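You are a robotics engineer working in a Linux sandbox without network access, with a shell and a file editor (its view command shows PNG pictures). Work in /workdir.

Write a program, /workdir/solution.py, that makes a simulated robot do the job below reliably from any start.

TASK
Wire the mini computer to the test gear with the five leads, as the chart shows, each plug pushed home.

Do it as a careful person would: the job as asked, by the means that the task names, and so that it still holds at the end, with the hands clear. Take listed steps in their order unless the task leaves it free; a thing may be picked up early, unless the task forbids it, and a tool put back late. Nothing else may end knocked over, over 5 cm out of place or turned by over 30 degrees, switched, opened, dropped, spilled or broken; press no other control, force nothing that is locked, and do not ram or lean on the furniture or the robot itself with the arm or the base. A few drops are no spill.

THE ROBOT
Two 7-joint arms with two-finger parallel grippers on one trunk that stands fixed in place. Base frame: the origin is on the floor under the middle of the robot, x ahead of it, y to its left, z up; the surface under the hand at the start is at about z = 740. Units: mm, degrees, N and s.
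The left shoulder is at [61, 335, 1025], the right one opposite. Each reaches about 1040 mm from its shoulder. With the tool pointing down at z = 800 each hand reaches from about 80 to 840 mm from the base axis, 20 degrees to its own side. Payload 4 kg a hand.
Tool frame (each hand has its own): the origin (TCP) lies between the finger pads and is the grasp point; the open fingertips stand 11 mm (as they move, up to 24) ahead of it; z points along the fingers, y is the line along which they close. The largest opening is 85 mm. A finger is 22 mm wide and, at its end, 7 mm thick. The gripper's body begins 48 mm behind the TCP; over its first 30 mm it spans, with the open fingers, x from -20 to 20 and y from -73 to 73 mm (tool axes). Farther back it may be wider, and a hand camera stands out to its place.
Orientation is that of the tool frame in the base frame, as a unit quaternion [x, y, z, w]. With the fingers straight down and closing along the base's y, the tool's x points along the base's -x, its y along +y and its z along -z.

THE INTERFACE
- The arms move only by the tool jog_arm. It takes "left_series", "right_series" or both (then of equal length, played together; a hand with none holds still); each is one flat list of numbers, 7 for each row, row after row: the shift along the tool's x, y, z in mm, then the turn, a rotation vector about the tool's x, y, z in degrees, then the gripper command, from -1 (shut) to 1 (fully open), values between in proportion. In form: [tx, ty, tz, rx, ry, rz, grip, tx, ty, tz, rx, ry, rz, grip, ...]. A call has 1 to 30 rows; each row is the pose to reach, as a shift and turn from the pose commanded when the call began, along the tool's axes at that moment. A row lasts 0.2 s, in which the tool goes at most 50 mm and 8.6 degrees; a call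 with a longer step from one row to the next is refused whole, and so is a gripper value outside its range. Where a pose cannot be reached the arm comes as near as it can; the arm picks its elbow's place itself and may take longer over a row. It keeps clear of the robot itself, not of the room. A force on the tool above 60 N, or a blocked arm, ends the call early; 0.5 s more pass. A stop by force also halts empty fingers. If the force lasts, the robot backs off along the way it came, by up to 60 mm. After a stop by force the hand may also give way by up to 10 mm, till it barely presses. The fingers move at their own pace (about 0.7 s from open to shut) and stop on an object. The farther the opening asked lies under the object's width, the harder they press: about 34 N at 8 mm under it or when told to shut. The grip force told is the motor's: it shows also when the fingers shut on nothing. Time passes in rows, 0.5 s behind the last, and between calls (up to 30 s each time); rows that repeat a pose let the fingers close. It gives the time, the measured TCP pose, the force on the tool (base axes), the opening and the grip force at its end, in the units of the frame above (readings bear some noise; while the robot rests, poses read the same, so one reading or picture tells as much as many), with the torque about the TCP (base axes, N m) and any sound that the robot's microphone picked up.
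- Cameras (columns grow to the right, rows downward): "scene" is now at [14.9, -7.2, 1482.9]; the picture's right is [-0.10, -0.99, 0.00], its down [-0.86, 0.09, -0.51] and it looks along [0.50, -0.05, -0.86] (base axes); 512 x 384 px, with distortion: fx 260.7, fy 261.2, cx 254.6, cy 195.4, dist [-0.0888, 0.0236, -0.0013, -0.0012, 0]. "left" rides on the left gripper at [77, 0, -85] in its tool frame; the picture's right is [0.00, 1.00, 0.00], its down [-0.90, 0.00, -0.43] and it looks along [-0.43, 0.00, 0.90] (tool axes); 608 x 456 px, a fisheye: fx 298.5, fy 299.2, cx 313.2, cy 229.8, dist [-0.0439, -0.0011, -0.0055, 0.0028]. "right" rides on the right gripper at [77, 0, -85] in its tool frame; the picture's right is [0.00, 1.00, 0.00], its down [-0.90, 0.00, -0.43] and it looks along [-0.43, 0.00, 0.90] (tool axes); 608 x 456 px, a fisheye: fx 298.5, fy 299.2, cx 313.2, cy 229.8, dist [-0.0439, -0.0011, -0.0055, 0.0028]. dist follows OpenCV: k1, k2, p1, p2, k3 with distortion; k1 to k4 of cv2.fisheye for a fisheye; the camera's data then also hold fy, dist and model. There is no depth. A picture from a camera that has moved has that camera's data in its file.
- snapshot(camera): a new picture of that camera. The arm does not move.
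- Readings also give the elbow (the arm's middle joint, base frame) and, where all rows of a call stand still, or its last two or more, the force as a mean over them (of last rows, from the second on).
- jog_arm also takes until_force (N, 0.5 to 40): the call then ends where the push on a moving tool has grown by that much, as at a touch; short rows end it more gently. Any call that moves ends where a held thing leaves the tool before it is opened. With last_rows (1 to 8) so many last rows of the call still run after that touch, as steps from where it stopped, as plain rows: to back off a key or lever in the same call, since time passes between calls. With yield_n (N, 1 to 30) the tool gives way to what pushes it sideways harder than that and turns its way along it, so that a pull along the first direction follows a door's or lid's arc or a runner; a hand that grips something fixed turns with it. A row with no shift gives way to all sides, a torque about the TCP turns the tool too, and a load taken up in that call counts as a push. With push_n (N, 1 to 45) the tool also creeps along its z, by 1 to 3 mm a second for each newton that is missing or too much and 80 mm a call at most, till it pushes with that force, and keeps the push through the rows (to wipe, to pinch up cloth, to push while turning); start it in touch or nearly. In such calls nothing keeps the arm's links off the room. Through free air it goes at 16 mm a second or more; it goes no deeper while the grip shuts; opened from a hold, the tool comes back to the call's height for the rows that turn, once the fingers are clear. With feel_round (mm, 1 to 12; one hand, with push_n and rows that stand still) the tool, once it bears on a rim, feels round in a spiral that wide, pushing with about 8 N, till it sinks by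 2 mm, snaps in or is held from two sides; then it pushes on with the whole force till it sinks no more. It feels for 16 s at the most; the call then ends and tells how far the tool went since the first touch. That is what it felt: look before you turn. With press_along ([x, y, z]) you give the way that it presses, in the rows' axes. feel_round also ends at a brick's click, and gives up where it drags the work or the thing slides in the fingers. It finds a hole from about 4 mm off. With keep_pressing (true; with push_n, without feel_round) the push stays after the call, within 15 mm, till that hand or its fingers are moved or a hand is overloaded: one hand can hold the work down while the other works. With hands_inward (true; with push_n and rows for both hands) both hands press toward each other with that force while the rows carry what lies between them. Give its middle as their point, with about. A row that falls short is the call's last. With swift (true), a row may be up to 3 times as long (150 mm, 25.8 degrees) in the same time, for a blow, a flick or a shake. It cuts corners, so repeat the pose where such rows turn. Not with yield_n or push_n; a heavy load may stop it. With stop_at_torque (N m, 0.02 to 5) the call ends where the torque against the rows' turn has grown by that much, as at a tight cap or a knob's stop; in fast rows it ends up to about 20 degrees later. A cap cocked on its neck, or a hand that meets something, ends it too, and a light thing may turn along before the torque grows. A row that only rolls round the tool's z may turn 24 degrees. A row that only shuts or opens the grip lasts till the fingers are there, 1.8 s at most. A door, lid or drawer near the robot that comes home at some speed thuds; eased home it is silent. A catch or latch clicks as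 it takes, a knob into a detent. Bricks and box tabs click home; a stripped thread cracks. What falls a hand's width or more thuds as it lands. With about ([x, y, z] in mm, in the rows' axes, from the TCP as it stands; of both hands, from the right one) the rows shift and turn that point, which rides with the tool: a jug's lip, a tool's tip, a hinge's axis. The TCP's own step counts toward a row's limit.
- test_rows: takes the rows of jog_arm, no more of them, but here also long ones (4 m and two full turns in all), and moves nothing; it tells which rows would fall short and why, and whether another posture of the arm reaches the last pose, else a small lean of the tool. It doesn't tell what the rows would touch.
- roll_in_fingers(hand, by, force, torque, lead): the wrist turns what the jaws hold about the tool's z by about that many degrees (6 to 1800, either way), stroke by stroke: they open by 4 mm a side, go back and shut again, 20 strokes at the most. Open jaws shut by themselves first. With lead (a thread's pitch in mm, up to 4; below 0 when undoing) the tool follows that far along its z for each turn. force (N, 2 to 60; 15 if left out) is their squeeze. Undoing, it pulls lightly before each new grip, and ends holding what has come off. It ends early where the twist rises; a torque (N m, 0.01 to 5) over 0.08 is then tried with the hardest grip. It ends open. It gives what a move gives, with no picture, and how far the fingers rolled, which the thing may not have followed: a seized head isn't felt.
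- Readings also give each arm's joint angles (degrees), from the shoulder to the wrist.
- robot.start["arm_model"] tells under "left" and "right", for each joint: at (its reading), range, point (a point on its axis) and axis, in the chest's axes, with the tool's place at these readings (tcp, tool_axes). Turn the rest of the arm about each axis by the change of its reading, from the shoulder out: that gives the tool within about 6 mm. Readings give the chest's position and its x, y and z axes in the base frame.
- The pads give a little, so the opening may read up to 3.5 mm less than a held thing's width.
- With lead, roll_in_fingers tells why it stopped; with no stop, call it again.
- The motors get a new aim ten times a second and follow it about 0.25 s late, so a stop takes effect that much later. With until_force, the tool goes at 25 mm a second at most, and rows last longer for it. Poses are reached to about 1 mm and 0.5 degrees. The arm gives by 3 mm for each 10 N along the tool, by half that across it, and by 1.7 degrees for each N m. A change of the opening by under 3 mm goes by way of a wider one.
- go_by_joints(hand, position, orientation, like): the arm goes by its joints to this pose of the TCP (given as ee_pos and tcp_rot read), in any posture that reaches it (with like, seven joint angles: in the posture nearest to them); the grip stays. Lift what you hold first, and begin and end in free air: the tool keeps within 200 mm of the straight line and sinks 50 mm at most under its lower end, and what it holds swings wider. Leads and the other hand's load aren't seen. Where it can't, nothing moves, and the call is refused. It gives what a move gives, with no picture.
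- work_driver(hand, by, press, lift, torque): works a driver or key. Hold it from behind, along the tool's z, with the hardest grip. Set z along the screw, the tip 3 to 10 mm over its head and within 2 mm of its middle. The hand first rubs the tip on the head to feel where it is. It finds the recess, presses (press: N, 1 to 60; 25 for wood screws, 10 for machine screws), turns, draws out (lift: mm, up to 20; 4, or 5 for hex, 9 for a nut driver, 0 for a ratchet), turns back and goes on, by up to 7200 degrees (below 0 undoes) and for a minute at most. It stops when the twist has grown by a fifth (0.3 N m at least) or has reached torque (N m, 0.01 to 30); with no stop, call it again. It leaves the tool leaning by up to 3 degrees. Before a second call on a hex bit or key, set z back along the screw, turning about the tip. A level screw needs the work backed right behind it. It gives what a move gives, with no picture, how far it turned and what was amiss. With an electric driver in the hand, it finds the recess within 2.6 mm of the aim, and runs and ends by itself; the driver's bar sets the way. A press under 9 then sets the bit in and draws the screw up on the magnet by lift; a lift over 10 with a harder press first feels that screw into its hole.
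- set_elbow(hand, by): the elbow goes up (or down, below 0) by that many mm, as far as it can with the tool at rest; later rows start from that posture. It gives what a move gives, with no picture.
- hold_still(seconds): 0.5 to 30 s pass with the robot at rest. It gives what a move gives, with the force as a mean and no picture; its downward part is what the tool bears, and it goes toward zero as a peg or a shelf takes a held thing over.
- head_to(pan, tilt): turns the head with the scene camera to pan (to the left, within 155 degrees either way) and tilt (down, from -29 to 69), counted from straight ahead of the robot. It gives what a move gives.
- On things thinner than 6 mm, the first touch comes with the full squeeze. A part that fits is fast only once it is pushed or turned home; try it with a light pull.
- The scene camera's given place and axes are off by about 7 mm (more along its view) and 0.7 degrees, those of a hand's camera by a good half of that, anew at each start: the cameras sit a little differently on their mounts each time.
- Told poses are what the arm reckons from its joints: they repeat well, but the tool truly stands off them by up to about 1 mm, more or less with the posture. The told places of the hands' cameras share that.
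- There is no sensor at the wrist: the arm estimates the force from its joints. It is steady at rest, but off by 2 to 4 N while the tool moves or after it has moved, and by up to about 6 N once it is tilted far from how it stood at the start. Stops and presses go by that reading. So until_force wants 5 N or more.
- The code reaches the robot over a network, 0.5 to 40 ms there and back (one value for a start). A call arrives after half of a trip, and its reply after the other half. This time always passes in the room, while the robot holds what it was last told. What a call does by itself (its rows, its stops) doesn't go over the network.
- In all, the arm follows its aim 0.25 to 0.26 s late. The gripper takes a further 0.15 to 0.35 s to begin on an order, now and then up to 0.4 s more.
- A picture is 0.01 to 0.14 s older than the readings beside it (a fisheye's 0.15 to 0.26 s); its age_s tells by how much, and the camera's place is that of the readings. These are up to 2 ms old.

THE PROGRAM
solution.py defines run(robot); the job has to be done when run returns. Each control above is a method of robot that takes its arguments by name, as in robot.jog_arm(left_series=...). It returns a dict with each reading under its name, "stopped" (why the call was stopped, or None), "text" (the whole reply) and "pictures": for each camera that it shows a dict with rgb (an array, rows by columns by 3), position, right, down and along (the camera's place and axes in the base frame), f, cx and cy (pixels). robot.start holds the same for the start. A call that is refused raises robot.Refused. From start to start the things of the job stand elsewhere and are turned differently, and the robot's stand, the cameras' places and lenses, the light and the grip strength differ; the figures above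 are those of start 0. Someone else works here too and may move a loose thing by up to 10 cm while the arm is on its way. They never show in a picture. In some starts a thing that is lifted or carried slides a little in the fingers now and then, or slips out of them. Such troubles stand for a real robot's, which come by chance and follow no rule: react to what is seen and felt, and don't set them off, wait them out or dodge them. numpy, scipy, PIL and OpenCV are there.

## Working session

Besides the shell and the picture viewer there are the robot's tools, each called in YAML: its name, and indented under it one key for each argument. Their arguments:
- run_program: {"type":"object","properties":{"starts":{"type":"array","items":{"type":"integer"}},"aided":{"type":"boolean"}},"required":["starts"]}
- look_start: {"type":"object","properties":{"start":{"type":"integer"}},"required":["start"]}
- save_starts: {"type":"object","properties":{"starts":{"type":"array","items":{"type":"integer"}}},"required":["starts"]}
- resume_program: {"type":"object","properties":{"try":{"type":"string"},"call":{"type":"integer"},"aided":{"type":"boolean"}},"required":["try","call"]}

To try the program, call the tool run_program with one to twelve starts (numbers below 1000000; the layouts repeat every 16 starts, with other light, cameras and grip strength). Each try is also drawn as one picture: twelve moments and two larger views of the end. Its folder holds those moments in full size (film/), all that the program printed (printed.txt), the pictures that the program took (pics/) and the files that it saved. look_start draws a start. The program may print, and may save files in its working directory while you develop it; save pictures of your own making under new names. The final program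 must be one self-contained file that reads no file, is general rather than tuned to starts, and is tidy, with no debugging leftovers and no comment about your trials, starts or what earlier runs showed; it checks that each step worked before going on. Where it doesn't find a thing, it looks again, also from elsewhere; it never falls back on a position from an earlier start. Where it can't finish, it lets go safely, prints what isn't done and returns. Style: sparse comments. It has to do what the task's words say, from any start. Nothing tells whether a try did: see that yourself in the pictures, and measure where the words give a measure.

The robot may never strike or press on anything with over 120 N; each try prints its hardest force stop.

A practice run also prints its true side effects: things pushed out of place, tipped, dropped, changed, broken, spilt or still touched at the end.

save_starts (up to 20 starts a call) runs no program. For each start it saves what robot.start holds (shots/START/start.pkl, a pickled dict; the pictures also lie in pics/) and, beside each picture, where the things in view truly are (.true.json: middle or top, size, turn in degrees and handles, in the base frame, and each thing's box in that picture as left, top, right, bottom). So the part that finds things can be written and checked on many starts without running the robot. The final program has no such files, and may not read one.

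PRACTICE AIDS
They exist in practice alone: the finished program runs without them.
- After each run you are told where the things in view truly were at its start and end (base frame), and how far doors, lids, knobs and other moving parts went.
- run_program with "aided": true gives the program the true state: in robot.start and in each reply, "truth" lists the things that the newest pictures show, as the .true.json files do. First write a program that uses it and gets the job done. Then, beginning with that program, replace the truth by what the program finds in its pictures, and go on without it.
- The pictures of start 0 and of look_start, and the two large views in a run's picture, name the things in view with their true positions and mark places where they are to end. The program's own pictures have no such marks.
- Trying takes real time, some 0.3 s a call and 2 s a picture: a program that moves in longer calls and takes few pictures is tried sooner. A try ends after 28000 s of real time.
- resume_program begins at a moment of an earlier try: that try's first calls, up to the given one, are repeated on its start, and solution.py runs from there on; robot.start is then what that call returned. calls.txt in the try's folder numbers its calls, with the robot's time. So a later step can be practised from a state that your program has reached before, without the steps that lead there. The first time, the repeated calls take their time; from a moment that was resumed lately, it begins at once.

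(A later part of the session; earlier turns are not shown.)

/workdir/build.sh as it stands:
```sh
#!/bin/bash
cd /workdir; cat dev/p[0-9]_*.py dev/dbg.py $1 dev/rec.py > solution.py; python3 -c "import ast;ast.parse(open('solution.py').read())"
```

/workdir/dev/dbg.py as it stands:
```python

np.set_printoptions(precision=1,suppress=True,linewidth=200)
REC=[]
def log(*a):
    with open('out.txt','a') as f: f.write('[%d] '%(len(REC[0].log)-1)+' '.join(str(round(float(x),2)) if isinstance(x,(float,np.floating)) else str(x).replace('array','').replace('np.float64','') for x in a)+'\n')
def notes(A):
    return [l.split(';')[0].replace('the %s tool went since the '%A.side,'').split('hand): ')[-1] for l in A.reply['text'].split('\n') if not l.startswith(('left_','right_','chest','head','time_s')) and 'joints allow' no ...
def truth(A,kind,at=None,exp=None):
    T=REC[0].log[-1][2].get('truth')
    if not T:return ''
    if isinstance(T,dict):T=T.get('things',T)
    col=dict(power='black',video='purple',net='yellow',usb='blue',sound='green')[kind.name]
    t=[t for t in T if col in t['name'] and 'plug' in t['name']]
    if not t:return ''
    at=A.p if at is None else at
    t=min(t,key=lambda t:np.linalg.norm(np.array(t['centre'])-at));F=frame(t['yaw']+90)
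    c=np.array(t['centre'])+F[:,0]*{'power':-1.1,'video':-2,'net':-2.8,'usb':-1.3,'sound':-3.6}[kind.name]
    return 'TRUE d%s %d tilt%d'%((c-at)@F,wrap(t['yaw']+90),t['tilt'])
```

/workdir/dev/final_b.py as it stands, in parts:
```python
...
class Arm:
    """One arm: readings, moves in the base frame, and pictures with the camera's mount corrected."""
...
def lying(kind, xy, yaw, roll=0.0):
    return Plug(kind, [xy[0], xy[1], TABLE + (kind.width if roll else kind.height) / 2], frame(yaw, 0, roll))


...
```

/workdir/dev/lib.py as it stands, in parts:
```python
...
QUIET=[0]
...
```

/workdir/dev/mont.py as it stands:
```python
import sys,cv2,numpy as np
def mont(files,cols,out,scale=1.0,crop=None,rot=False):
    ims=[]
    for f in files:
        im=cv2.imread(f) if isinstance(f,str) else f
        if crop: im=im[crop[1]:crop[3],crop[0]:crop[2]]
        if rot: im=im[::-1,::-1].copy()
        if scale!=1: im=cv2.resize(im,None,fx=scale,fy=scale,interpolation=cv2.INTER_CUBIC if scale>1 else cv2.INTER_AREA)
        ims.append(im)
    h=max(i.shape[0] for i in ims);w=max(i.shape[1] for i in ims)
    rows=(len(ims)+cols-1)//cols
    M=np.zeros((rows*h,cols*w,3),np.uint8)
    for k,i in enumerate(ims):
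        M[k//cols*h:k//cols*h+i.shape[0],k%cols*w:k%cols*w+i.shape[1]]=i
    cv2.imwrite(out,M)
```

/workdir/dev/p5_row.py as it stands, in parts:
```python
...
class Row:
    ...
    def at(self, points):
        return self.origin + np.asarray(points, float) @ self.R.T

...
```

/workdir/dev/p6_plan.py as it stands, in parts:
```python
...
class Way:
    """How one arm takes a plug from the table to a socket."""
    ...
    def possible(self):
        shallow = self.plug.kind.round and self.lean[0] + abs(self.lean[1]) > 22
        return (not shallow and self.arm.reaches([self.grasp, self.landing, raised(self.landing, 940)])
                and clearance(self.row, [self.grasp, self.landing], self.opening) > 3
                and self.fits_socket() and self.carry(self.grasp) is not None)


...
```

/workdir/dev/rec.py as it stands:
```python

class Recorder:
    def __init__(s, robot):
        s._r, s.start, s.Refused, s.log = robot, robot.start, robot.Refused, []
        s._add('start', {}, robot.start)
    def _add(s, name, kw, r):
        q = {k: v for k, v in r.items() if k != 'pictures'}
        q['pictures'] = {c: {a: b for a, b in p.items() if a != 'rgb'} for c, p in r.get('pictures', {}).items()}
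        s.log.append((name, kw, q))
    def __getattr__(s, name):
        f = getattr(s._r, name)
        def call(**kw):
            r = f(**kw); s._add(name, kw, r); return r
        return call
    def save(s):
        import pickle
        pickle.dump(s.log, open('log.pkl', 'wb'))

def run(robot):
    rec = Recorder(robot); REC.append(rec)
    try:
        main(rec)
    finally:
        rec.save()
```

```bash
cd /workdir/dev && cat > t62.py <<'E'
from lib import *
QUIET[0]=1
class A:
    def __init__(s,sign): s.sign=sign;s.shoulder=np.array([61,335*sign,1025.])
    reaches=Arm.reaches
for y0 in (-20,30):
 for x0 in (476,479,482):
  row=Row(x0,y0)
  for s in row.sockets:s.p=row.at([0,s.places[0],38]);s.plugged=True
  for so in [row.sockets[k] for k in (5,6,8,9)]:
    out=[];so.plugged=False
    for (x,dy,yaw) in ((-90,120,60),(-140,150,70),(-90,0,20),(-140,0,80)):
      sg=1 if so.places[0]>0 else -1
      pl=lying(so.kind,row.at([x,so.places[0]-sg*dy,5]),yaw)
      out.append([sum(Way(row,arm,pl,so,lean,4.5).possible() for lean in Way.LEANS) for arm in (A(sg),A(-sg))])
    so.plugged=True
    print(x0,y0,so.name,out)
E
python3 t62.py
```

```text
476 -20 bench supply MINI [[np.int64(7), 0], [np.int64(7), 0], [np.int64(3), 0], [np.int64(5), 0]]
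476 -20 test screen VIDEO [[np.int64(7), np.int64(7)], [np.int64(8), np.int64(8)], [np.int64(7), np.int64(8)], [np.int64(8), np.int64(8)]]
476 -20 backup drive USB [[np.int64(11), 0], [np.int64(8), 0], [np.int64(5), 0], [np.int64(8), 0]]
476 -20 test speaker INPUT [[np.int64(6), 0], [np.int64(2), 0], [np.int64(3), 0], [np.int64(6), 0]]
479 -20 bench supply MINI [[np.int64(7), 0], [np.int64(7), 0], [np.int64(4), 0], [np.int64(5), 0]]
479 -20 test screen VIDEO [[np.int64(7), np.int64(7)], [np.int64(8), np.int64(8)], [np.int64(7), np.int64(8)], [np.int64(8), np.int64(8)]]
479 -20 backup drive USB [[np.int64(11), 0], [np.int64(8), 0], [np.int64(6), 0], [np.int64(8), 0]]
479 -20 test speaker INPUT [[np.int64(6), 0], [np.int64(3), 0], [np.int64(4), 0], [np.int64(6), 0]]
482 -20 bench supply MINI [[np.int64(7), 0], [np.int64(7), 0], [np.int64(4), 0], [np.int64(5), 0]]
482 -20 test screen VIDEO [[np.int64(7), np.int64(7)], [np.int64(8), np.int64(8)], [np.int64(7), np.int64(8)], [np.int64(8), np.int64(8)]]
482 -20 backup drive USB [[np.int64(11), 0], [np.int64(8), 0], [np.int64(7), 0], [np.int64(8), 0]]
482 -20 test speaker INPUT [[np.int64(6), 0], [np.int64(3), 0], [np.int64(5), 0], [np.int64(6), 0]]
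476 30 bench supply MINI [[np.int64(7), 0], [np.int64(7), 0], [np.int64(3), 0], [np.int64(5), 0]]
476 30 test screen VIDEO [[np.int64(7), np.int64(7)], [np.int64(8), np.int64(8)], [np.int64(5), np.int64(8)], [np.int64(8), np.int64(8)]]
476 30 backup drive USB [[np.int64(13), 7], [np.int64(11), 8], [np.int64(6), 5], [np.int64(7), 0]]
476 30 test speaker INPUT [[np.int64(6), 0], [np.int64(3), 0], [np.int64(3), 0], [np.int64(5), 0]]
479 30 bench supply MINI [[np.int64(7), 0], [np.int64(7), 0], [np.int64(4), 0], [np.int64(5), 0]]
479 30 test screen VIDEO [[np.int64(7), np.int64(7)], [np.int64(8), np.int64(8)], [np.int64(5), np.int64(8)], [np.int64(8), np.int64(8)]]
479 30 backup drive USB [[np.int64(13), 7], [np.int64(11), 8], [np.int64(6), 5], [np.int64(7), 0]]
479 30 test speaker INPUT [[np.int64(6), 0], [np.int64(3), 0], [np.int64(3), 0], [np.int64(5), 0]]
482 30 bench supply MINI [[np.int64(7), 0], [np.int64(7), 0], [np.int64(4), 0], [np.int64(5), 0]]
482 30 test screen VIDEO [[np.int64(7), np.int64(7)], [np.int64(8), np.int64(8)], [np.int64(5), np.int64(8)], [np.int64(8), np.int64(8)]]
482 30 backup drive USB [[np.int64(13), 7], [np.int64(11), 8], [np.int64(7), 5], [np.int64(8), 0]]
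482 30 test speaker INPUT [[np.int64(6), 0], [np.int64(3), 0], [np.int64(4), 0], [np.int64(5), 0]]
```

```bash
cd /workdir && ./build.sh && mkdir -p dev/bak33 && cp dev/p[0-9]_*.py dev/bak33/
```

```text
(no output)
```

run_program:
  starts: [401,418,420,422,423,425,426,428,429,430,431,433]

```text
start 401: the program ran to its end; ended at 1034 s after 664 calls; force stops 1, the hardest at 60 N; side effects: none; picture: runs/033_start401/film.png
truly, at the start (base frame, mm): black power lead middle [371.0, 395.0, 744.0]; black power plug middle [348.0, 524.0, 745.0], turned -17.0 degrees; black power plug middle [390.0, 511.0, 745.0], turned -17.0 degrees; purple video lead middle [302.0, 177.0, 742.0]; purple video plug middle [318.0, 305.0, 745.0], turned -17.0 degrees; purple video plug middle [360.0, 292.0, 745.0], turned -17.0 degrees; yellow network lead middle [433.0, 104.0, 742.0]; yellow network plug middle [473.0, 228.0, 746.0], turned -28.0 degrees; yellow network plug middle [512.0, 207.0, 746.0], turned -28.0 degrees; blue data lead middle [283.0, -54.0, 742.0]; blue data plug middle [305.0, 72.0, 744.0], turned -20.0 degrees; blue data plug middle [347.0, 57.0, 744.0], turned -20.0 degrees; green sound lead middle [445.0, -250.0, 742.0]; green sound plug middle [447.0, -119.0, 745.0], turned -11.0 degrees; green sound plug middle [490.0, -127.0, 745.0], turned -11.0 degrees; wiring chart middle [740.0, 45.0, 873.0], turned -90.0 degrees
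truly, at the end (base frame, mm): black power lead middle [462.0, 313.0, 766.0]; black power plug middle [519.0, 443.0, 778.0], turned -90.0 degrees; black power plug middle [519.0, 206.0, 779.0], turned -90.0 degrees; purple video lead middle [402.0, 236.0, 757.0]; purple video plug middle [518.0, 325.0, 778.0], turned -90.0 degrees; purple video plug middle [518.0, 168.0, 778.0], turned -90.0 degrees; yellow network lead middle [400.0, 53.0, 759.0]; yellow network plug middle [523.0, 130.0, 779.0], turned -90.0 degrees; yellow network plug middle [523.0, -19.0, 778.0], turned -90.0 degrees; blue data lead middle [411.0, -29.0, 760.0]; blue data plug middle [519.0, 92.0, 779.0], turned -90.0 degrees; blue data plug middle [519.0, -145.0, 778.0], turned -90.0 degrees; green sound lead middle [447.0, -94.0, 759.0]; green sound plug middle [522.0, -242.0, 778.0], turned -90.0 degrees; green sound plug middle [522.0, 54.0, 778.0], turned -90.0 degrees; brown mailer left inner wall middle [495.0, -488.0, 741.0], turned to 0.0 degrees (shut 90.0, open 0.0)
truly, parts that move: brown mailer left inner wall turns from 90 (shut) to 0 (open) degrees: 0 at the start, 0 to 0 on the way, 0 at the end
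All ten plugs are home.

start 418: the program ran to its end; ended at 1032 s after 681 calls; force stops 0; side effects: none; picture: runs/033_start418/film.png
truly, at the start (base frame, mm): black power lead middle [414.0, 176.0, 742.0]; black power plug middle [349.0, 287.0, 745.0], turned 21.0 degrees; black power plug middle [390.0, 302.0, 745.0], turned 20.0 degrees; purple video lead middle [237.0, 100.0, 742.0]; purple video plug middle [250.0, 228.0, 745.0], turned -16.0 degrees; purple video plug middle [293.0, 216.0, 745.0], turned -16.0 degrees; yellow network lead middle [443.0, -75.0, 742.0]; yellow network plug middle [400.0, 55.0, 746.0], turned 9.0 degrees; yellow network plug middle [446.0, 48.0, 746.0], turned 14.0 degrees; blue data lead middle [352.0, -193.0, 743.0]; blue data plug middle [261.0, -103.0, 744.0], turned 37.0 degrees; blue data plug middle [296.0, -77.0, 744.0], turned 31.0 degrees; green sound lead middle [428.0, -266.0, 744.0]; green sound plug middle [410.0, -139.0, 745.0], turned -2.0 degrees; green sound plug middle [438.0, -135.0, 746.0], turned 6.0 degrees; wiring chart middle [686.0, -59.0, 873.0], turned -90.0 degrees
truly, at the end (base frame, mm): black power lead middle [378.0, 220.0, 764.0]; black power plug middle [469.0, 343.0, 778.0], turned -90.0 degrees; black power plug middle [469.0, 106.0, 778.0], turned -90.0 degrees; purple video lead middle [348.0, 146.0, 758.0]; purple video plug middle [468.0, 225.0, 778.0], turned -90.0 degrees; purple video plug middle [468.0, 68.0, 777.0], turned -90.0 degrees; yellow network lead middle [388.0, -3.0, 765.0]; yellow network plug middle [473.0, 30.0, 778.0], turned -90.0 degrees; yellow network plug middle [473.0, -119.0, 778.0], turned -90.0 degrees; blue data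 lead middle [359.0, -128.0, 760.0]; blue data plug middle [469.0, -8.0, 779.0], turned -90.0 degrees; blue data plug middle [469.0, -245.0, 778.0], turned -90.0 degrees; green sound lead middle [420.0, -209.0, 767.0]; green sound plug middle [473.0, -342.0, 778.0], turned 97.0 degrees; green sound plug middle [472.0, -46.0, 778.0], turned -90.0 degrees; brown mailer left inner wall middle [445.0, -588.0, 741.0], turned to 0.0 degrees (shut 90.0, open 0.0)
truly, parts that move: brown mailer left inner wall turns from 90 (shut) to 0 (open) degrees: 0 at the start, 0 to 0 on the way, 0 at the end; brown mailer left front ear turns from 90 (shut) to 0 (open) degrees: -0 at the start, -0 to -0 on the way, -0 at the end
All ten plugs are home.

start 420: the program ran to its end; ended at 964 s after 621 calls; force stops 0; side effects: none; picture: runs/033_start420/film.png
truly, at the start (base frame, mm): black power lead middle [443.0, 109.0, 744.0]; black power plug middle [423.0, 220.0, 745.0], turned 24.0 degrees; black power plug middle [463.0, 238.0, 745.0], turned 24.0 degrees; purple video lead middle [330.0, -13.0, 742.0]; purple video plug middle [249.0, 86.0, 745.0], turned 29.0 degrees; purple video plug middle [288.0, 108.0, 745.0], turned 29.0 degrees; yellow network lead middle [459.0, -123.0, 751.0]; yellow network plug middle [403.0, -20.0, 746.0], turned 36.0 degrees; yellow network plug middle [439.0, 7.0, 746.0], turned 38.0 degrees; blue data lead middle [366.0, -284.0, 742.0]; blue data plug middle [278.0, -191.0, 744.0], turned 34.0 degrees; blue data plug middle [314.0, -167.0, 744.0], turned 34.0 degrees; green sound lead middle [452.0, -221.0, 746.0]; green sound plug middle [431.0, -110.0, 745.0], turned 27.0 degrees; green sound plug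 middle [449.0, -88.0, 747.0], turned 25.0 degrees; wiring chart middle [690.0, -105.0, 873.0], turned -90.0 degrees
truly, at the end (base frame, mm): black power lead middle [381.0, 204.0, 783.0]; black power plug middle [469.0, 293.0, 778.0], turned -90.0 degrees; black power plug middle [469.0, 56.0, 778.0], turned -90.0 degrees; purple video lead middle [348.0, 96.0, 761.0]; purple video plug middle [468.0, 175.0, 778.0], turned -90.0 degrees; purple video plug middle [468.0, 18.0, 779.0], turned -90.0 degrees; yellow network lead middle [354.0, -74.0, 761.0]; yellow network plug middle [473.0, -20.0, 778.0], turned -90.0 degrees; yellow network plug middle [473.0, -169.0, 778.0], turned -90.0 degrees; blue data lead middle [359.0, -178.0, 762.0]; blue data plug middle [469.0, -58.0, 779.0], turned -90.0 degrees; blue data plug middle [469.0, -295.0, 778.0], turned -90.0 degrees; green sound lead middle [374.0, -256.0, 760.0]; green sound plug middle [473.0, -392.0, 778.0], turned 90.0 degrees; green sound plug middle [473.0, -96.0, 778.0], turned 90.0 degrees; brown mailer left inner wall middle [445.0, -638.0, 741.0], turned to 0.0 degrees (shut 90.0, open 0.0)
truly, parts that move: brown mailer left inner wall turns from 90 (shut) to 0 (open) degrees: 0 at the start, 0 to 0 on the way, 0 at the end
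All ten plugs are home.

start 422: the program ran to its end; ended at 1215 s after 763 calls; force stops 0; side effects: none; picture: runs/033_start422/film.png
truly, at the start (base frame, mm): black power lead middle [466.0, 203.0, 742.0]; black power plug middle [456.0, 331.0, 745.0], turned -5.0 degrees; black power plug middle [500.0, 327.0, 745.0], turned -5.0 degrees; purple video lead middle [352.0, 198.0, 742.0]; purple video plug middle [325.0, 324.0, 745.0], turned 2.0 degrees; purple video plug middle [369.0, 325.0, 745.0], turned 2.0 degrees; yellow network lead middle [464.0, -57.0, 759.0]; yellow network plug middle [445.0, 35.0, 746.0], turned 29.0 degrees; yellow network plug middle [483.0, 56.0, 746.0], turned 29.0 degrees; blue data lead middle [379.0, -197.0, 743.0]; blue data plug middle [375.0, -68.0, 744.0], turned -8.0 degrees; blue data plug middle [419.0, -76.0, 745.0], turned -7.0 degrees; green sound lead middle [496.0, -349.0, 742.0]; green sound plug middle [478.0, -220.0, 745.0], turned -2.0 degrees; green sound plug middle [522.0, -221.0, 745.0], turned -2.0 degrees; wiring chart middle [739.0, 53.0, 873.0], turned -91.0 degrees
truly, at the end (base frame, mm): black power lead middle [428.0, 239.0, 763.0]; black power plug middle [519.0, 343.0, 778.0], turned -90.0 degrees; black power plug middle [519.0, 106.0, 778.0], turned -89.0 degrees; purple video lead middle [398.0, 146.0, 760.0]; purple video plug middle [518.0, 225.0, 778.0], turned -90.0 degrees; purple video plug middle [518.0, 68.0, 778.0], turned -90.0 degrees; yellow network lead middle [485.0, -31.0, 774.0]; yellow network plug middle [523.0, 30.0, 778.0], turned -90.0 degrees; yellow network plug middle [523.0, -118.0, 778.0], turned -92.0 degrees; blue data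 lead middle [409.0, -126.0, 759.0]; blue data plug middle [519.0, -8.0, 778.0], turned -90.0 degrees; blue data plug middle [519.0, -245.0, 778.0], turned -90.0 degrees; green sound lead middle [424.0, -202.0, 758.0]; green sound plug middle [522.0, -46.0, 778.0], turned -89.0 degrees; green sound plug middle [523.0, -342.0, 778.0], turned -90.0 degrees; brown mailer left inner wall middle [495.0, -588.0, 741.0], turned to 0.0 degrees (shut 90.0, open 0.0)
truly, parts that move: brown mailer left inner wall turns from 90 (shut) to 0 (open) degrees: 0 at the start, 0 to 0 on the way, 0 at the end
All ten plugs are home.

start 423: the program ran to its end; ended at 823 s after 556 calls; force stops 0; side effects: none; picture: runs/033_start423/film.png
truly, at the start (base frame, mm): black power lead middle [378.0, 271.0, 742.0]; black power plug middle [417.0, 395.0, 745.0], turned -33.0 degrees; black power plug middle [454.0, 371.0, 745.0], turned -33.0 degrees; purple video lead middle [275.0, 123.0, 742.0]; purple video plug middle [266.0, 251.0, 745.0], turned -6.0 degrees; purple video plug middle [310.0, 247.0, 745.0], turned -6.0 degrees; yellow network lead middle [424.0, -59.0, 742.0]; yellow network plug middle [363.0, 56.0, 746.0], turned 18.0 degrees; yellow network plug middle [405.0, 70.0, 746.0], turned 18.0 degrees; blue data lead middle [274.0, -247.0, 742.0]; blue data plug middle [246.0, -122.0, 744.0], turned 3.0 degrees; blue data plug middle [290.0, -120.0, 744.0], turned 3.0 degrees; green sound lead middle [438.0, -293.0, 742.0]; green sound plug middle [376.0, -180.0, 745.0], turned 23.0 degrees; green sound plug middle [416.0, -162.0, 745.0], turned 23.0 degrees; wiring chart middle [690.0, -55.0, 873.0], turned -90.0 degrees
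truly, at the end (base frame, mm): black power lead middle [358.0, 221.0, 760.0]; black power plug middle [469.0, 343.0, 778.0], turned -90.0 degrees; black power plug middle [469.0, 106.0, 778.0], turned -90.0 degrees; purple video lead middle [348.0, 147.0, 758.0]; purple video plug middle [468.0, 225.0, 778.0], turned -90.0 degrees; purple video plug middle [468.0, 68.0, 778.0], turned -90.0 degrees; yellow network lead middle [360.0, -70.0, 757.0]; yellow network plug middle [473.0, 30.0, 778.0], turned -90.0 degrees; yellow network plug middle [473.0, -119.0, 778.0], turned -90.0 degrees; blue data lead middle [377.0, -127.0, 764.0]; blue data plug middle [469.0, -245.0, 779.0], turned -90.0 degrees; blue data plug middle [469.0, -8.0, 778.0], turned -90.0 degrees; green sound lead middle [374.0, -192.0, 761.0]; green sound plug middle [473.0, -46.0, 778.0], turned -90.0 degrees; green sound plug middle [473.0, -342.0, 778.0], turned -90.0 degrees; brown mailer left inner wall middle [445.0, -588.0, 741.0], turned to 0.0 degrees (shut 90.0, open 0.0)
truly, parts that move: brown mailer left inner wall turns from 90 (shut) to 0 (open) degrees: 0 at the start, 0 to 0 on the way, 0 at the end
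All ten plugs are home.

start 425: the program ran to its end; ended at 677 s after 485 calls; force stops 0; side effects: none; picture: runs/033_start425/film.png
truly, at the start (base frame, mm): black power lead middle [381.0, 260.0, 742.0]; black power plug middle [322.0, 374.0, 745.0], turned 18.0 degrees; black power plug middle [363.0, 387.0, 745.0], turned 18.0 degrees; purple video lead middle [278.0, 97.0, 742.0]; purple video plug middle [251.0, 223.0, 745.0], turned 2.0 degrees; purple video plug middle [295.0, 224.0, 745.0], turned 2.0 degrees; yellow network lead middle [382.0, -30.0, 742.0]; yellow network plug middle [422.0, 94.0, 746.0], turned -28.0 degrees; yellow network plug middle [461.0, 73.0, 746.0], turned -28.0 degrees; blue data lead middle [226.0, -176.0, 742.0]; blue data plug middle [259.0, -52.0, 744.0], turned -25.0 degrees; blue data plug middle [299.0, -71.0, 744.0], turned -25.0 degrees; green sound lead middle [310.0, -304.0, 742.0]; green sound plug middle [328.0, -174.0, 745.0], turned -18.0 degrees; green sound plug middle [370.0, -188.0, 745.0], turned -18.0 degrees; wiring chart middle [690.0, -54.0, 873.0], turned -91.0 degrees
truly, at the end (base frame, mm): black power lead middle [411.0, 195.0, 763.0]; black power plug middle [469.0, 343.0, 778.0], turned -90.0 degrees; black power plug middle [469.0, 106.0, 778.0], turned -90.0 degrees; purple video lead middle [371.0, 119.0, 759.0]; purple video plug middle [468.0, 225.0, 778.0], turned -90.0 degrees; purple video plug middle [468.0, 68.0, 777.0], turned -90.0 degrees; yellow network lead middle [364.0, -15.0, 760.0]; yellow network plug middle [473.0, 30.0, 778.0], turned -90.0 degrees; yellow network plug middle [473.0, -119.0, 778.0], turned -90.0 degrees; blue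 data lead middle [359.0, -127.0, 760.0]; blue data plug middle [469.0, -8.0, 778.0], turned -90.0 degrees; blue data plug middle [469.0, -245.0, 778.0], turned -90.0 degrees; green sound lead middle [372.0, -195.0, 760.0]; green sound plug middle [472.0, -46.0, 778.0], turned -89.0 degrees; green sound plug middle [473.0, -342.0, 778.0], turned -90.0 degrees; brown mailer left inner wall middle [445.0, -588.0, 741.0], turned to 0.0 degrees (shut 90.0, open 0.0)
truly, parts that move: brown mailer left inner wall turns from 90 (shut) to 0 (open) degrees: 0 at the start, 0 to 0 on the way, 0 at the end
All ten plugs are home.

start 426: the program ran to its end; ended at 918 s after 589 calls; force stops 0; side effects: none; picture: runs/033_start426/film.png
truly, at the start (base frame, mm): black power lead middle [375.0, 255.0, 742.0]; black power plug middle [432.0, 370.0, 745.0], turned -36.0 degrees; black power plug middle [467.0, 345.0, 745.0], turned -36.0 degrees; purple video lead middle [331.0, 31.0, 742.0]; purple video plug middle [255.0, 133.0, 745.0], turned 27.0 degrees; purple video plug middle [294.0, 153.0, 745.0], turned 27.0 degrees; yellow network lead middle [441.0, -27.0, 750.0]; yellow network plug middle [430.0, 86.0, 746.0], turned 11.0 degrees; yellow network plug middle [473.0, 95.0, 746.0], turned 11.0 degrees; blue data lead middle [263.0, -252.0, 742.0]; blue data plug middle [296.0, -128.0, 744.0], turned -25.0 degrees; blue data plug middle [336.0, -146.0, 744.0], turned -25.0 degrees; green sound lead middle [449.0, -229.0, 742.0]; green sound plug middle [424.0, -100.0, 745.0], turned 1.0 degrees; green sound plug middle [468.0, -99.0, 745.0], turned 2.0 degrees; wiring chart middle [690.0, -55.0, 873.0], turned -90.0 degrees
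truly, at the end (base frame, mm): black power lead middle [378.0, 188.0, 762.0]; black power plug middle [469.0, 343.0, 778.0], turned -90.0 degrees; black power plug middle [469.0, 106.0, 778.0], turned -90.0 degrees; purple video lead middle [348.0, 144.0, 760.0]; purple video plug middle [468.0, 225.0, 778.0], turned -90.0 degrees; purple video plug middle [468.0, 68.0, 778.0], turned -90.0 degrees; yellow network lead middle [363.0, -8.0, 759.0]; yellow network plug middle [473.0, 30.0, 778.0], turned -90.0 degrees; yellow network plug middle [473.0, -119.0, 778.0], turned -90.0 degrees; blue data lead middle [358.0, -125.0, 762.0]; blue data plug middle [469.0, -8.0, 778.0], turned -90.0 degrees; blue data plug middle [469.0, -245.0, 778.0], turned -90.0 degrees; green sound lead middle [384.0, -201.0, 766.0]; green sound plug middle [472.0, -46.0, 778.0], turned -90.0 degrees; green sound plug middle [473.0, -342.0, 778.0], turned -90.0 degrees; brown mailer left inner wall middle [445.0, -588.0, 741.0], turned to 0.0 degrees (shut 90.0, open 0.0)
truly, parts that move: brown mailer left inner wall turns from 90 (shut) to 0 (open) degrees: 0 at the start, 0 to 0 on the way, 0 at the end; brown mailer left front ear turns from 90 (shut) to 0 (open) degrees: -0 at the start, -0 to -0 on the way, -0 at the end
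All ten plugs are home.

start 428: the program ran to its end; ended at 761 s after 511 calls; force stops 0; side effects: none; picture: runs/033_start428/film.png
truly, at the start (base frame, mm): black power lead middle [438.0, 248.0, 742.0]; black power plug middle [381.0, 355.0, 745.0], turned 30.0 degrees; black power plug middle [419.0, 377.0, 745.0], turned 30.0 degrees; purple video lead middle [336.0, 149.0, 742.0]; purple video plug middle [322.0, 276.0, 745.0], turned -3.0 degrees; purple video plug middle [366.0, 273.0, 745.0], turned -3.0 degrees; yellow network lead middle [404.0, -61.0, 742.0]; yellow network plug middle [409.0, 69.0, 746.0], turned -12.0 degrees; yellow network plug middle [452.0, 60.0, 746.0], turned -12.0 degrees; blue data lead middle [294.0, -177.0, 742.0]; blue data plug middle [258.0, -54.0, 744.0], turned 7.0 degrees; blue data plug middle [301.0, -49.0, 744.0], turned 7.0 degrees; green sound lead middle [348.0, -336.0, 742.0]; green sound plug middle [335.0, -206.0, 745.0], turned -4.0 degrees; green sound plug middle [379.0, -209.0, 745.0], turned -4.0 degrees; wiring chart middle [690.0, -55.0, 873.0], turned -90.0 degrees
truly, at the end (base frame, mm): black power lead middle [357.0, 230.0, 759.0]; black power plug middle [469.0, 343.0, 778.0], turned -90.0 degrees; black power plug middle [469.0, 106.0, 778.0], turned -90.0 degrees; purple video lead middle [348.0, 147.0, 758.0]; purple video plug middle [468.0, 225.0, 778.0], turned -90.0 degrees; purple video plug middle [468.0, 68.0, 778.0], turned -90.0 degrees; yellow network lead middle [377.0, -81.0, 760.0]; yellow network plug middle [473.0, 30.0, 778.0], turned -90.0 degrees; yellow network plug middle [473.0, -119.0, 778.0], turned -90.0 degrees; blue data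 lead middle [359.0, -126.0, 761.0]; blue data plug middle [469.0, -8.0, 778.0], turned -90.0 degrees; blue data plug middle [469.0, -245.0, 778.0], turned -90.0 degrees; green sound lead middle [375.0, -197.0, 757.0]; green sound plug middle [472.0, -46.0, 778.0], turned -89.0 degrees; green sound plug middle [472.0, -342.0, 778.0], turned -90.0 degrees; brown mailer left inner wall middle [445.0, -588.0, 741.0], turned to 0.0 degrees (shut 90.0, open 0.0)
truly, parts that move: brown mailer left inner wall turns from 90 (shut) to 0 (open) degrees: 0 at the start, 0 to 0 on the way, 0 at the end
All ten plugs are home.

start 429: the program ran to its end; ended at 839 s after 566 calls; force stops 0; side effects: none; picture: runs/033_start429/film.png
truly, at the start (base frame, mm): black power lead middle [315.0, 229.0, 742.0]; black power plug middle [295.0, 357.0, 745.0], turned -31.0 degrees; black power plug middle [333.0, 334.0, 745.0], turned -31.0 degrees; purple video lead middle [242.0, 92.0, 742.0]; purple video plug middle [252.0, 220.0, 745.0], turned -14.0 degrees; purple video plug middle [295.0, 209.0, 745.0], turned -14.0 degrees; yellow network lead middle [405.0, -40.0, 742.0]; yellow network plug middle [408.0, 87.0, 746.0], turned -5.0 degrees; yellow network plug middle [452.0, 84.0, 746.0], turned -5.0 degrees; blue data lead middle [284.0, -235.0, 742.0]; blue data plug middle [251.0, -111.0, 744.0], turned 5.0 degrees; blue data plug middle [295.0, -108.0, 744.0], turned 5.0 degrees; green sound lead middle [412.0, -219.0, 742.0]; green sound plug middle [433.0, -90.0, 745.0], turned -19.0 degrees; green sound plug middle [475.0, -104.0, 745.0], turned -19.0 degrees; wiring chart middle [690.0, -55.0, 873.0], turned -90.0 degrees
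truly, at the end (base frame, mm): black power lead middle [424.0, 206.0, 763.0]; black power plug middle [469.0, 106.0, 778.0], turned -90.0 degrees; black power plug middle [469.0, 343.0, 778.0], turned -90.0 degrees; purple video lead middle [360.0, 133.0, 757.0]; purple video plug middle [468.0, 225.0, 778.0], turned -90.0 degrees; purple video plug middle [468.0, 68.0, 778.0], turned -90.0 degrees; yellow network lead middle [356.0, -23.0, 755.0]; yellow network plug middle [473.0, 30.0, 778.0], turned -90.0 degrees; yellow network plug middle [473.0, -119.0, 778.0], turned -90.0 degrees; blue data lead middle [359.0, -126.0, 760.0]; blue data plug middle [469.0, -8.0, 778.0], turned -90.0 degrees; blue data plug middle [469.0, -245.0, 778.0], turned -90.0 degrees; green sound lead middle [372.0, -195.0, 760.0]; green sound plug middle [472.0, -46.0, 778.0], turned -90.0 degrees; green sound plug middle [473.0, -342.0, 778.0], turned -90.0 degrees; brown mailer left inner wall middle [445.0, -588.0, 741.0], turned to 0.0 degrees (shut 90.0, open 0.0)
truly, parts that move: brown mailer left inner wall turns from 90 (shut) to 0 (open) degrees: 0 at the start, 0 to 0 on the way, 0 at the end
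All ten plugs are home.

start 430: the program ran to its end; ended at 679 s after 465 calls; force stops 0; side effects: none; picture: runs/033_start430/film.png
truly, at the start (base frame, mm): black power lead middle [452.0, 283.0, 742.0]; black power plug middle [439.0, 411.0, 745.0], turned -25.0 degrees; black power plug middle [479.0, 392.0, 745.0], turned -25.0 degrees; purple video lead middle [385.0, 177.0, 742.0]; purple video plug middle [359.0, 302.0, 745.0], turned 2.0 degrees; purple video plug middle [403.0, 304.0, 745.0], turned 2.0 degrees; yellow network lead middle [535.0, 55.0, 742.0]; yellow network plug middle [482.0, 174.0, 746.0], turned 14.0 degrees; yellow network plug middle [524.0, 185.0, 746.0], turned 14.0 degrees; blue data lead middle [370.0, -144.0, 742.0]; blue data plug middle [368.0, -16.0, 744.0], turned -9.0 degrees; blue data plug middle [411.0, -22.0, 744.0], turned -9.0 degrees; green sound lead middle [516.0, -182.0, 742.0]; green sound plug middle [509.0, -52.0, 745.0], turned -7.0 degrees; green sound plug middle [553.0, -57.0, 745.0], turned -7.0 degrees; wiring chart middle [787.0, 18.0, 873.0], turned -92.0 degrees
truly, at the end (base frame, mm): black power lead middle [460.0, 311.0, 760.0]; black power plug middle [569.0, 443.0, 778.0], turned -90.0 degrees; black power plug middle [569.0, 206.0, 778.0], turned -90.0 degrees; purple video lead middle [450.0, 233.0, 758.0]; purple video plug middle [568.0, 325.0, 778.0], turned -90.0 degrees; purple video plug middle [568.0, 168.0, 778.0], turned -90.0 degrees; yellow network lead middle [530.0, 19.0, 758.0]; yellow network plug middle [573.0, 130.0, 778.0], turned -90.0 degrees; yellow network plug middle [573.0, -19.0, 778.0], turned -90.0 degrees; blue data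 lead middle [459.0, -27.0, 761.0]; blue data plug middle [569.0, 92.0, 778.0], turned -90.0 degrees; blue data plug middle [569.0, -145.0, 779.0], turned -90.0 degrees; green sound lead middle [471.0, -94.0, 758.0]; green sound plug middle [572.0, 54.0, 778.0], turned -89.0 degrees; green sound plug middle [573.0, -242.0, 778.0], turned -90.0 degrees; brown mailer left inner wall middle [545.0, -488.0, 741.0], turned to 0.0 degrees (shut 90.0, open 0.0)
truly, parts that move: brown mailer left front ear turns from 90 (shut) to 0 (open) degrees: -0 at the start, -0 to -0 on the way, -0 at the end; brown mailer left inner wall turns from 90 (shut) to 0 (open) degrees: 0 at the start, 0 to 0 on the way, 0 at the end
All ten plugs are home.

start 431: the program ran to its end; ended at 833 s after 541 calls; force stops 0; side effects: none; picture: runs/033_start431/film.png
truly, at the start (base frame, mm): black power lead middle [385.0, 151.0, 749.0]; black power plug middle [324.0, 236.0, 745.0], turned -15.0 degrees; black power plug middle [367.0, 222.0, 745.0], turned -17.0 degrees; purple video lead middle [273.0, 28.0, 754.0]; purple video plug middle [236.0, 146.0, 745.0], turned 2.0 degrees; purple video plug middle [280.0, 148.0, 745.0], turned 2.0 degrees; yellow network lead middle [334.0, -47.0, 742.0]; yellow network plug middle [335.0, 85.0, 746.0], turned -17.0 degrees; yellow network plug middle [377.0, 72.0, 747.0], turned -17.0 degrees; blue data lead middle [250.0, -194.0, 742.0]; blue data plug middle [252.0, -66.0, 744.0], turned -11.0 degrees; blue data plug middle [295.0, -74.0, 744.0], turned -11.0 degrees; green sound lead middle [408.0, -254.0, 742.0]; green sound plug middle [425.0, -124.0, 745.0], turned -17.0 degrees; green sound plug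 middle [467.0, -137.0, 745.0], turned -17.0 degrees; wiring chart middle [690.0, -105.0, 873.0], turned -90.0 degrees
truly, at the end (base frame, mm): black power lead middle [422.0, 161.0, 764.0]; black power plug middle [469.0, 56.0, 778.0], turned -90.0 degrees; black power plug middle [469.0, 293.0, 778.0], turned -91.0 degrees; purple video lead middle [350.0, 84.0, 767.0]; purple video plug middle [468.0, 175.0, 778.0], turned -90.0 degrees; purple video plug middle [468.0, 18.0, 778.0], turned -90.0 degrees; yellow network lead middle [391.0, -140.0, 760.0]; yellow network plug middle [473.0, -20.0, 778.0], turned -90.0 degrees; yellow network plug middle [473.0, -169.0, 779.0], turned -90.0 degrees; blue data lead middle [376.0, -195.0, 762.0]; blue data plug middle [469.0, -58.0, 778.0], turned -90.0 degrees; blue data plug middle [469.0, -295.0, 779.0], turned -90.0 degrees; green sound lead middle [378.0, -260.0, 757.0]; green sound plug middle [472.0, -96.0, 778.0], turned -90.0 degrees; green sound plug middle [473.0, -392.0, 778.0], turned -90.0 degrees; brown mailer left inner wall middle [445.0, -638.0, 741.0], turned to 0.0 degrees (shut 90.0, open 0.0)
truly, parts that move: brown mailer left inner wall turns from 90 (shut) to 0 (open) degrees: 0 at the start, 0 to 0 on the way, 0 at the end; brown mailer left wall top turns from 90 (shut) to 0 (open) degrees: 0 at the start, 0 to 0 on the way, 0 at the end
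All ten plugs are home.

start 433: the program ran to its end; ended at 703 s after 473 calls; force stops 0; side effects: none; picture: runs/033_start433/film.png
truly, at the start (base frame, mm): black power lead middle [371.0, 395.0, 744.0]; black power plug middle [348.0, 524.0, 745.0], turned -17.0 degrees; black power plug middle [389.0, 511.0, 745.0], turned -17.0 degrees; purple video lead middle [302.0, 177.0, 742.0]; purple video plug middle [318.0, 305.0, 745.0], turned -17.0 degrees; purple video plug middle [360.0, 292.0, 745.0], turned -17.0 degrees; yellow network lead middle [433.0, 104.0, 742.0]; yellow network plug middle [473.0, 228.0, 746.0], turned -28.0 degrees; yellow network plug middle [512.0, 208.0, 746.0], turned -28.0 degrees; blue data lead middle [283.0, -54.0, 742.0]; blue data plug middle [305.0, 72.0, 744.0], turned -20.0 degrees; blue data plug middle [347.0, 57.0, 744.0], turned -20.0 degrees; green sound lead middle [445.0, -250.0, 742.0]; green sound plug middle [447.0, -119.0, 745.0], turned -11.0 degrees; green sound plug middle [490.0, -127.0, 745.0], turned -11.0 degrees; wiring chart middle [740.0, 45.0, 873.0], turned -90.0 degrees
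truly, at the end (base frame, mm): black power lead middle [461.0, 314.0, 765.0]; black power plug middle [519.0, 443.0, 778.0], turned -90.0 degrees; black power plug middle [519.0, 206.0, 778.0], turned -90.0 degrees; purple video lead middle [401.0, 236.0, 757.0]; purple video plug middle [518.0, 325.0, 778.0], turned -90.0 degrees; purple video plug middle [518.0, 168.0, 778.0], turned -90.0 degrees; yellow network lead middle [400.0, 54.0, 758.0]; yellow network plug middle [523.0, 130.0, 778.0], turned -90.0 degrees; yellow network plug middle [523.0, -19.0, 778.0], turned -90.0 degrees; blue data lead middle [409.0, -27.0, 759.0]; blue data plug middle [519.0, 92.0, 778.0], turned -90.0 degrees; blue data plug middle [519.0, -145.0, 778.0], turned -90.0 degrees; green sound lead middle [447.0, -93.0, 759.0]; green sound plug middle [523.0, -242.0, 778.0], turned -90.0 degrees; green sound plug middle [522.0, 54.0, 778.0], turned -90.0 degrees; brown mailer left inner wall middle [495.0, -488.0, 741.0], turned to 0.0 degrees (shut 90.0, open 0.0)
truly, parts that move: brown mailer left inner wall turns from 90 (shut) to 0 (open) degrees: 0 at the start, 0 to 0 on the way, 0 at the end
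All ten plugs are home.
```

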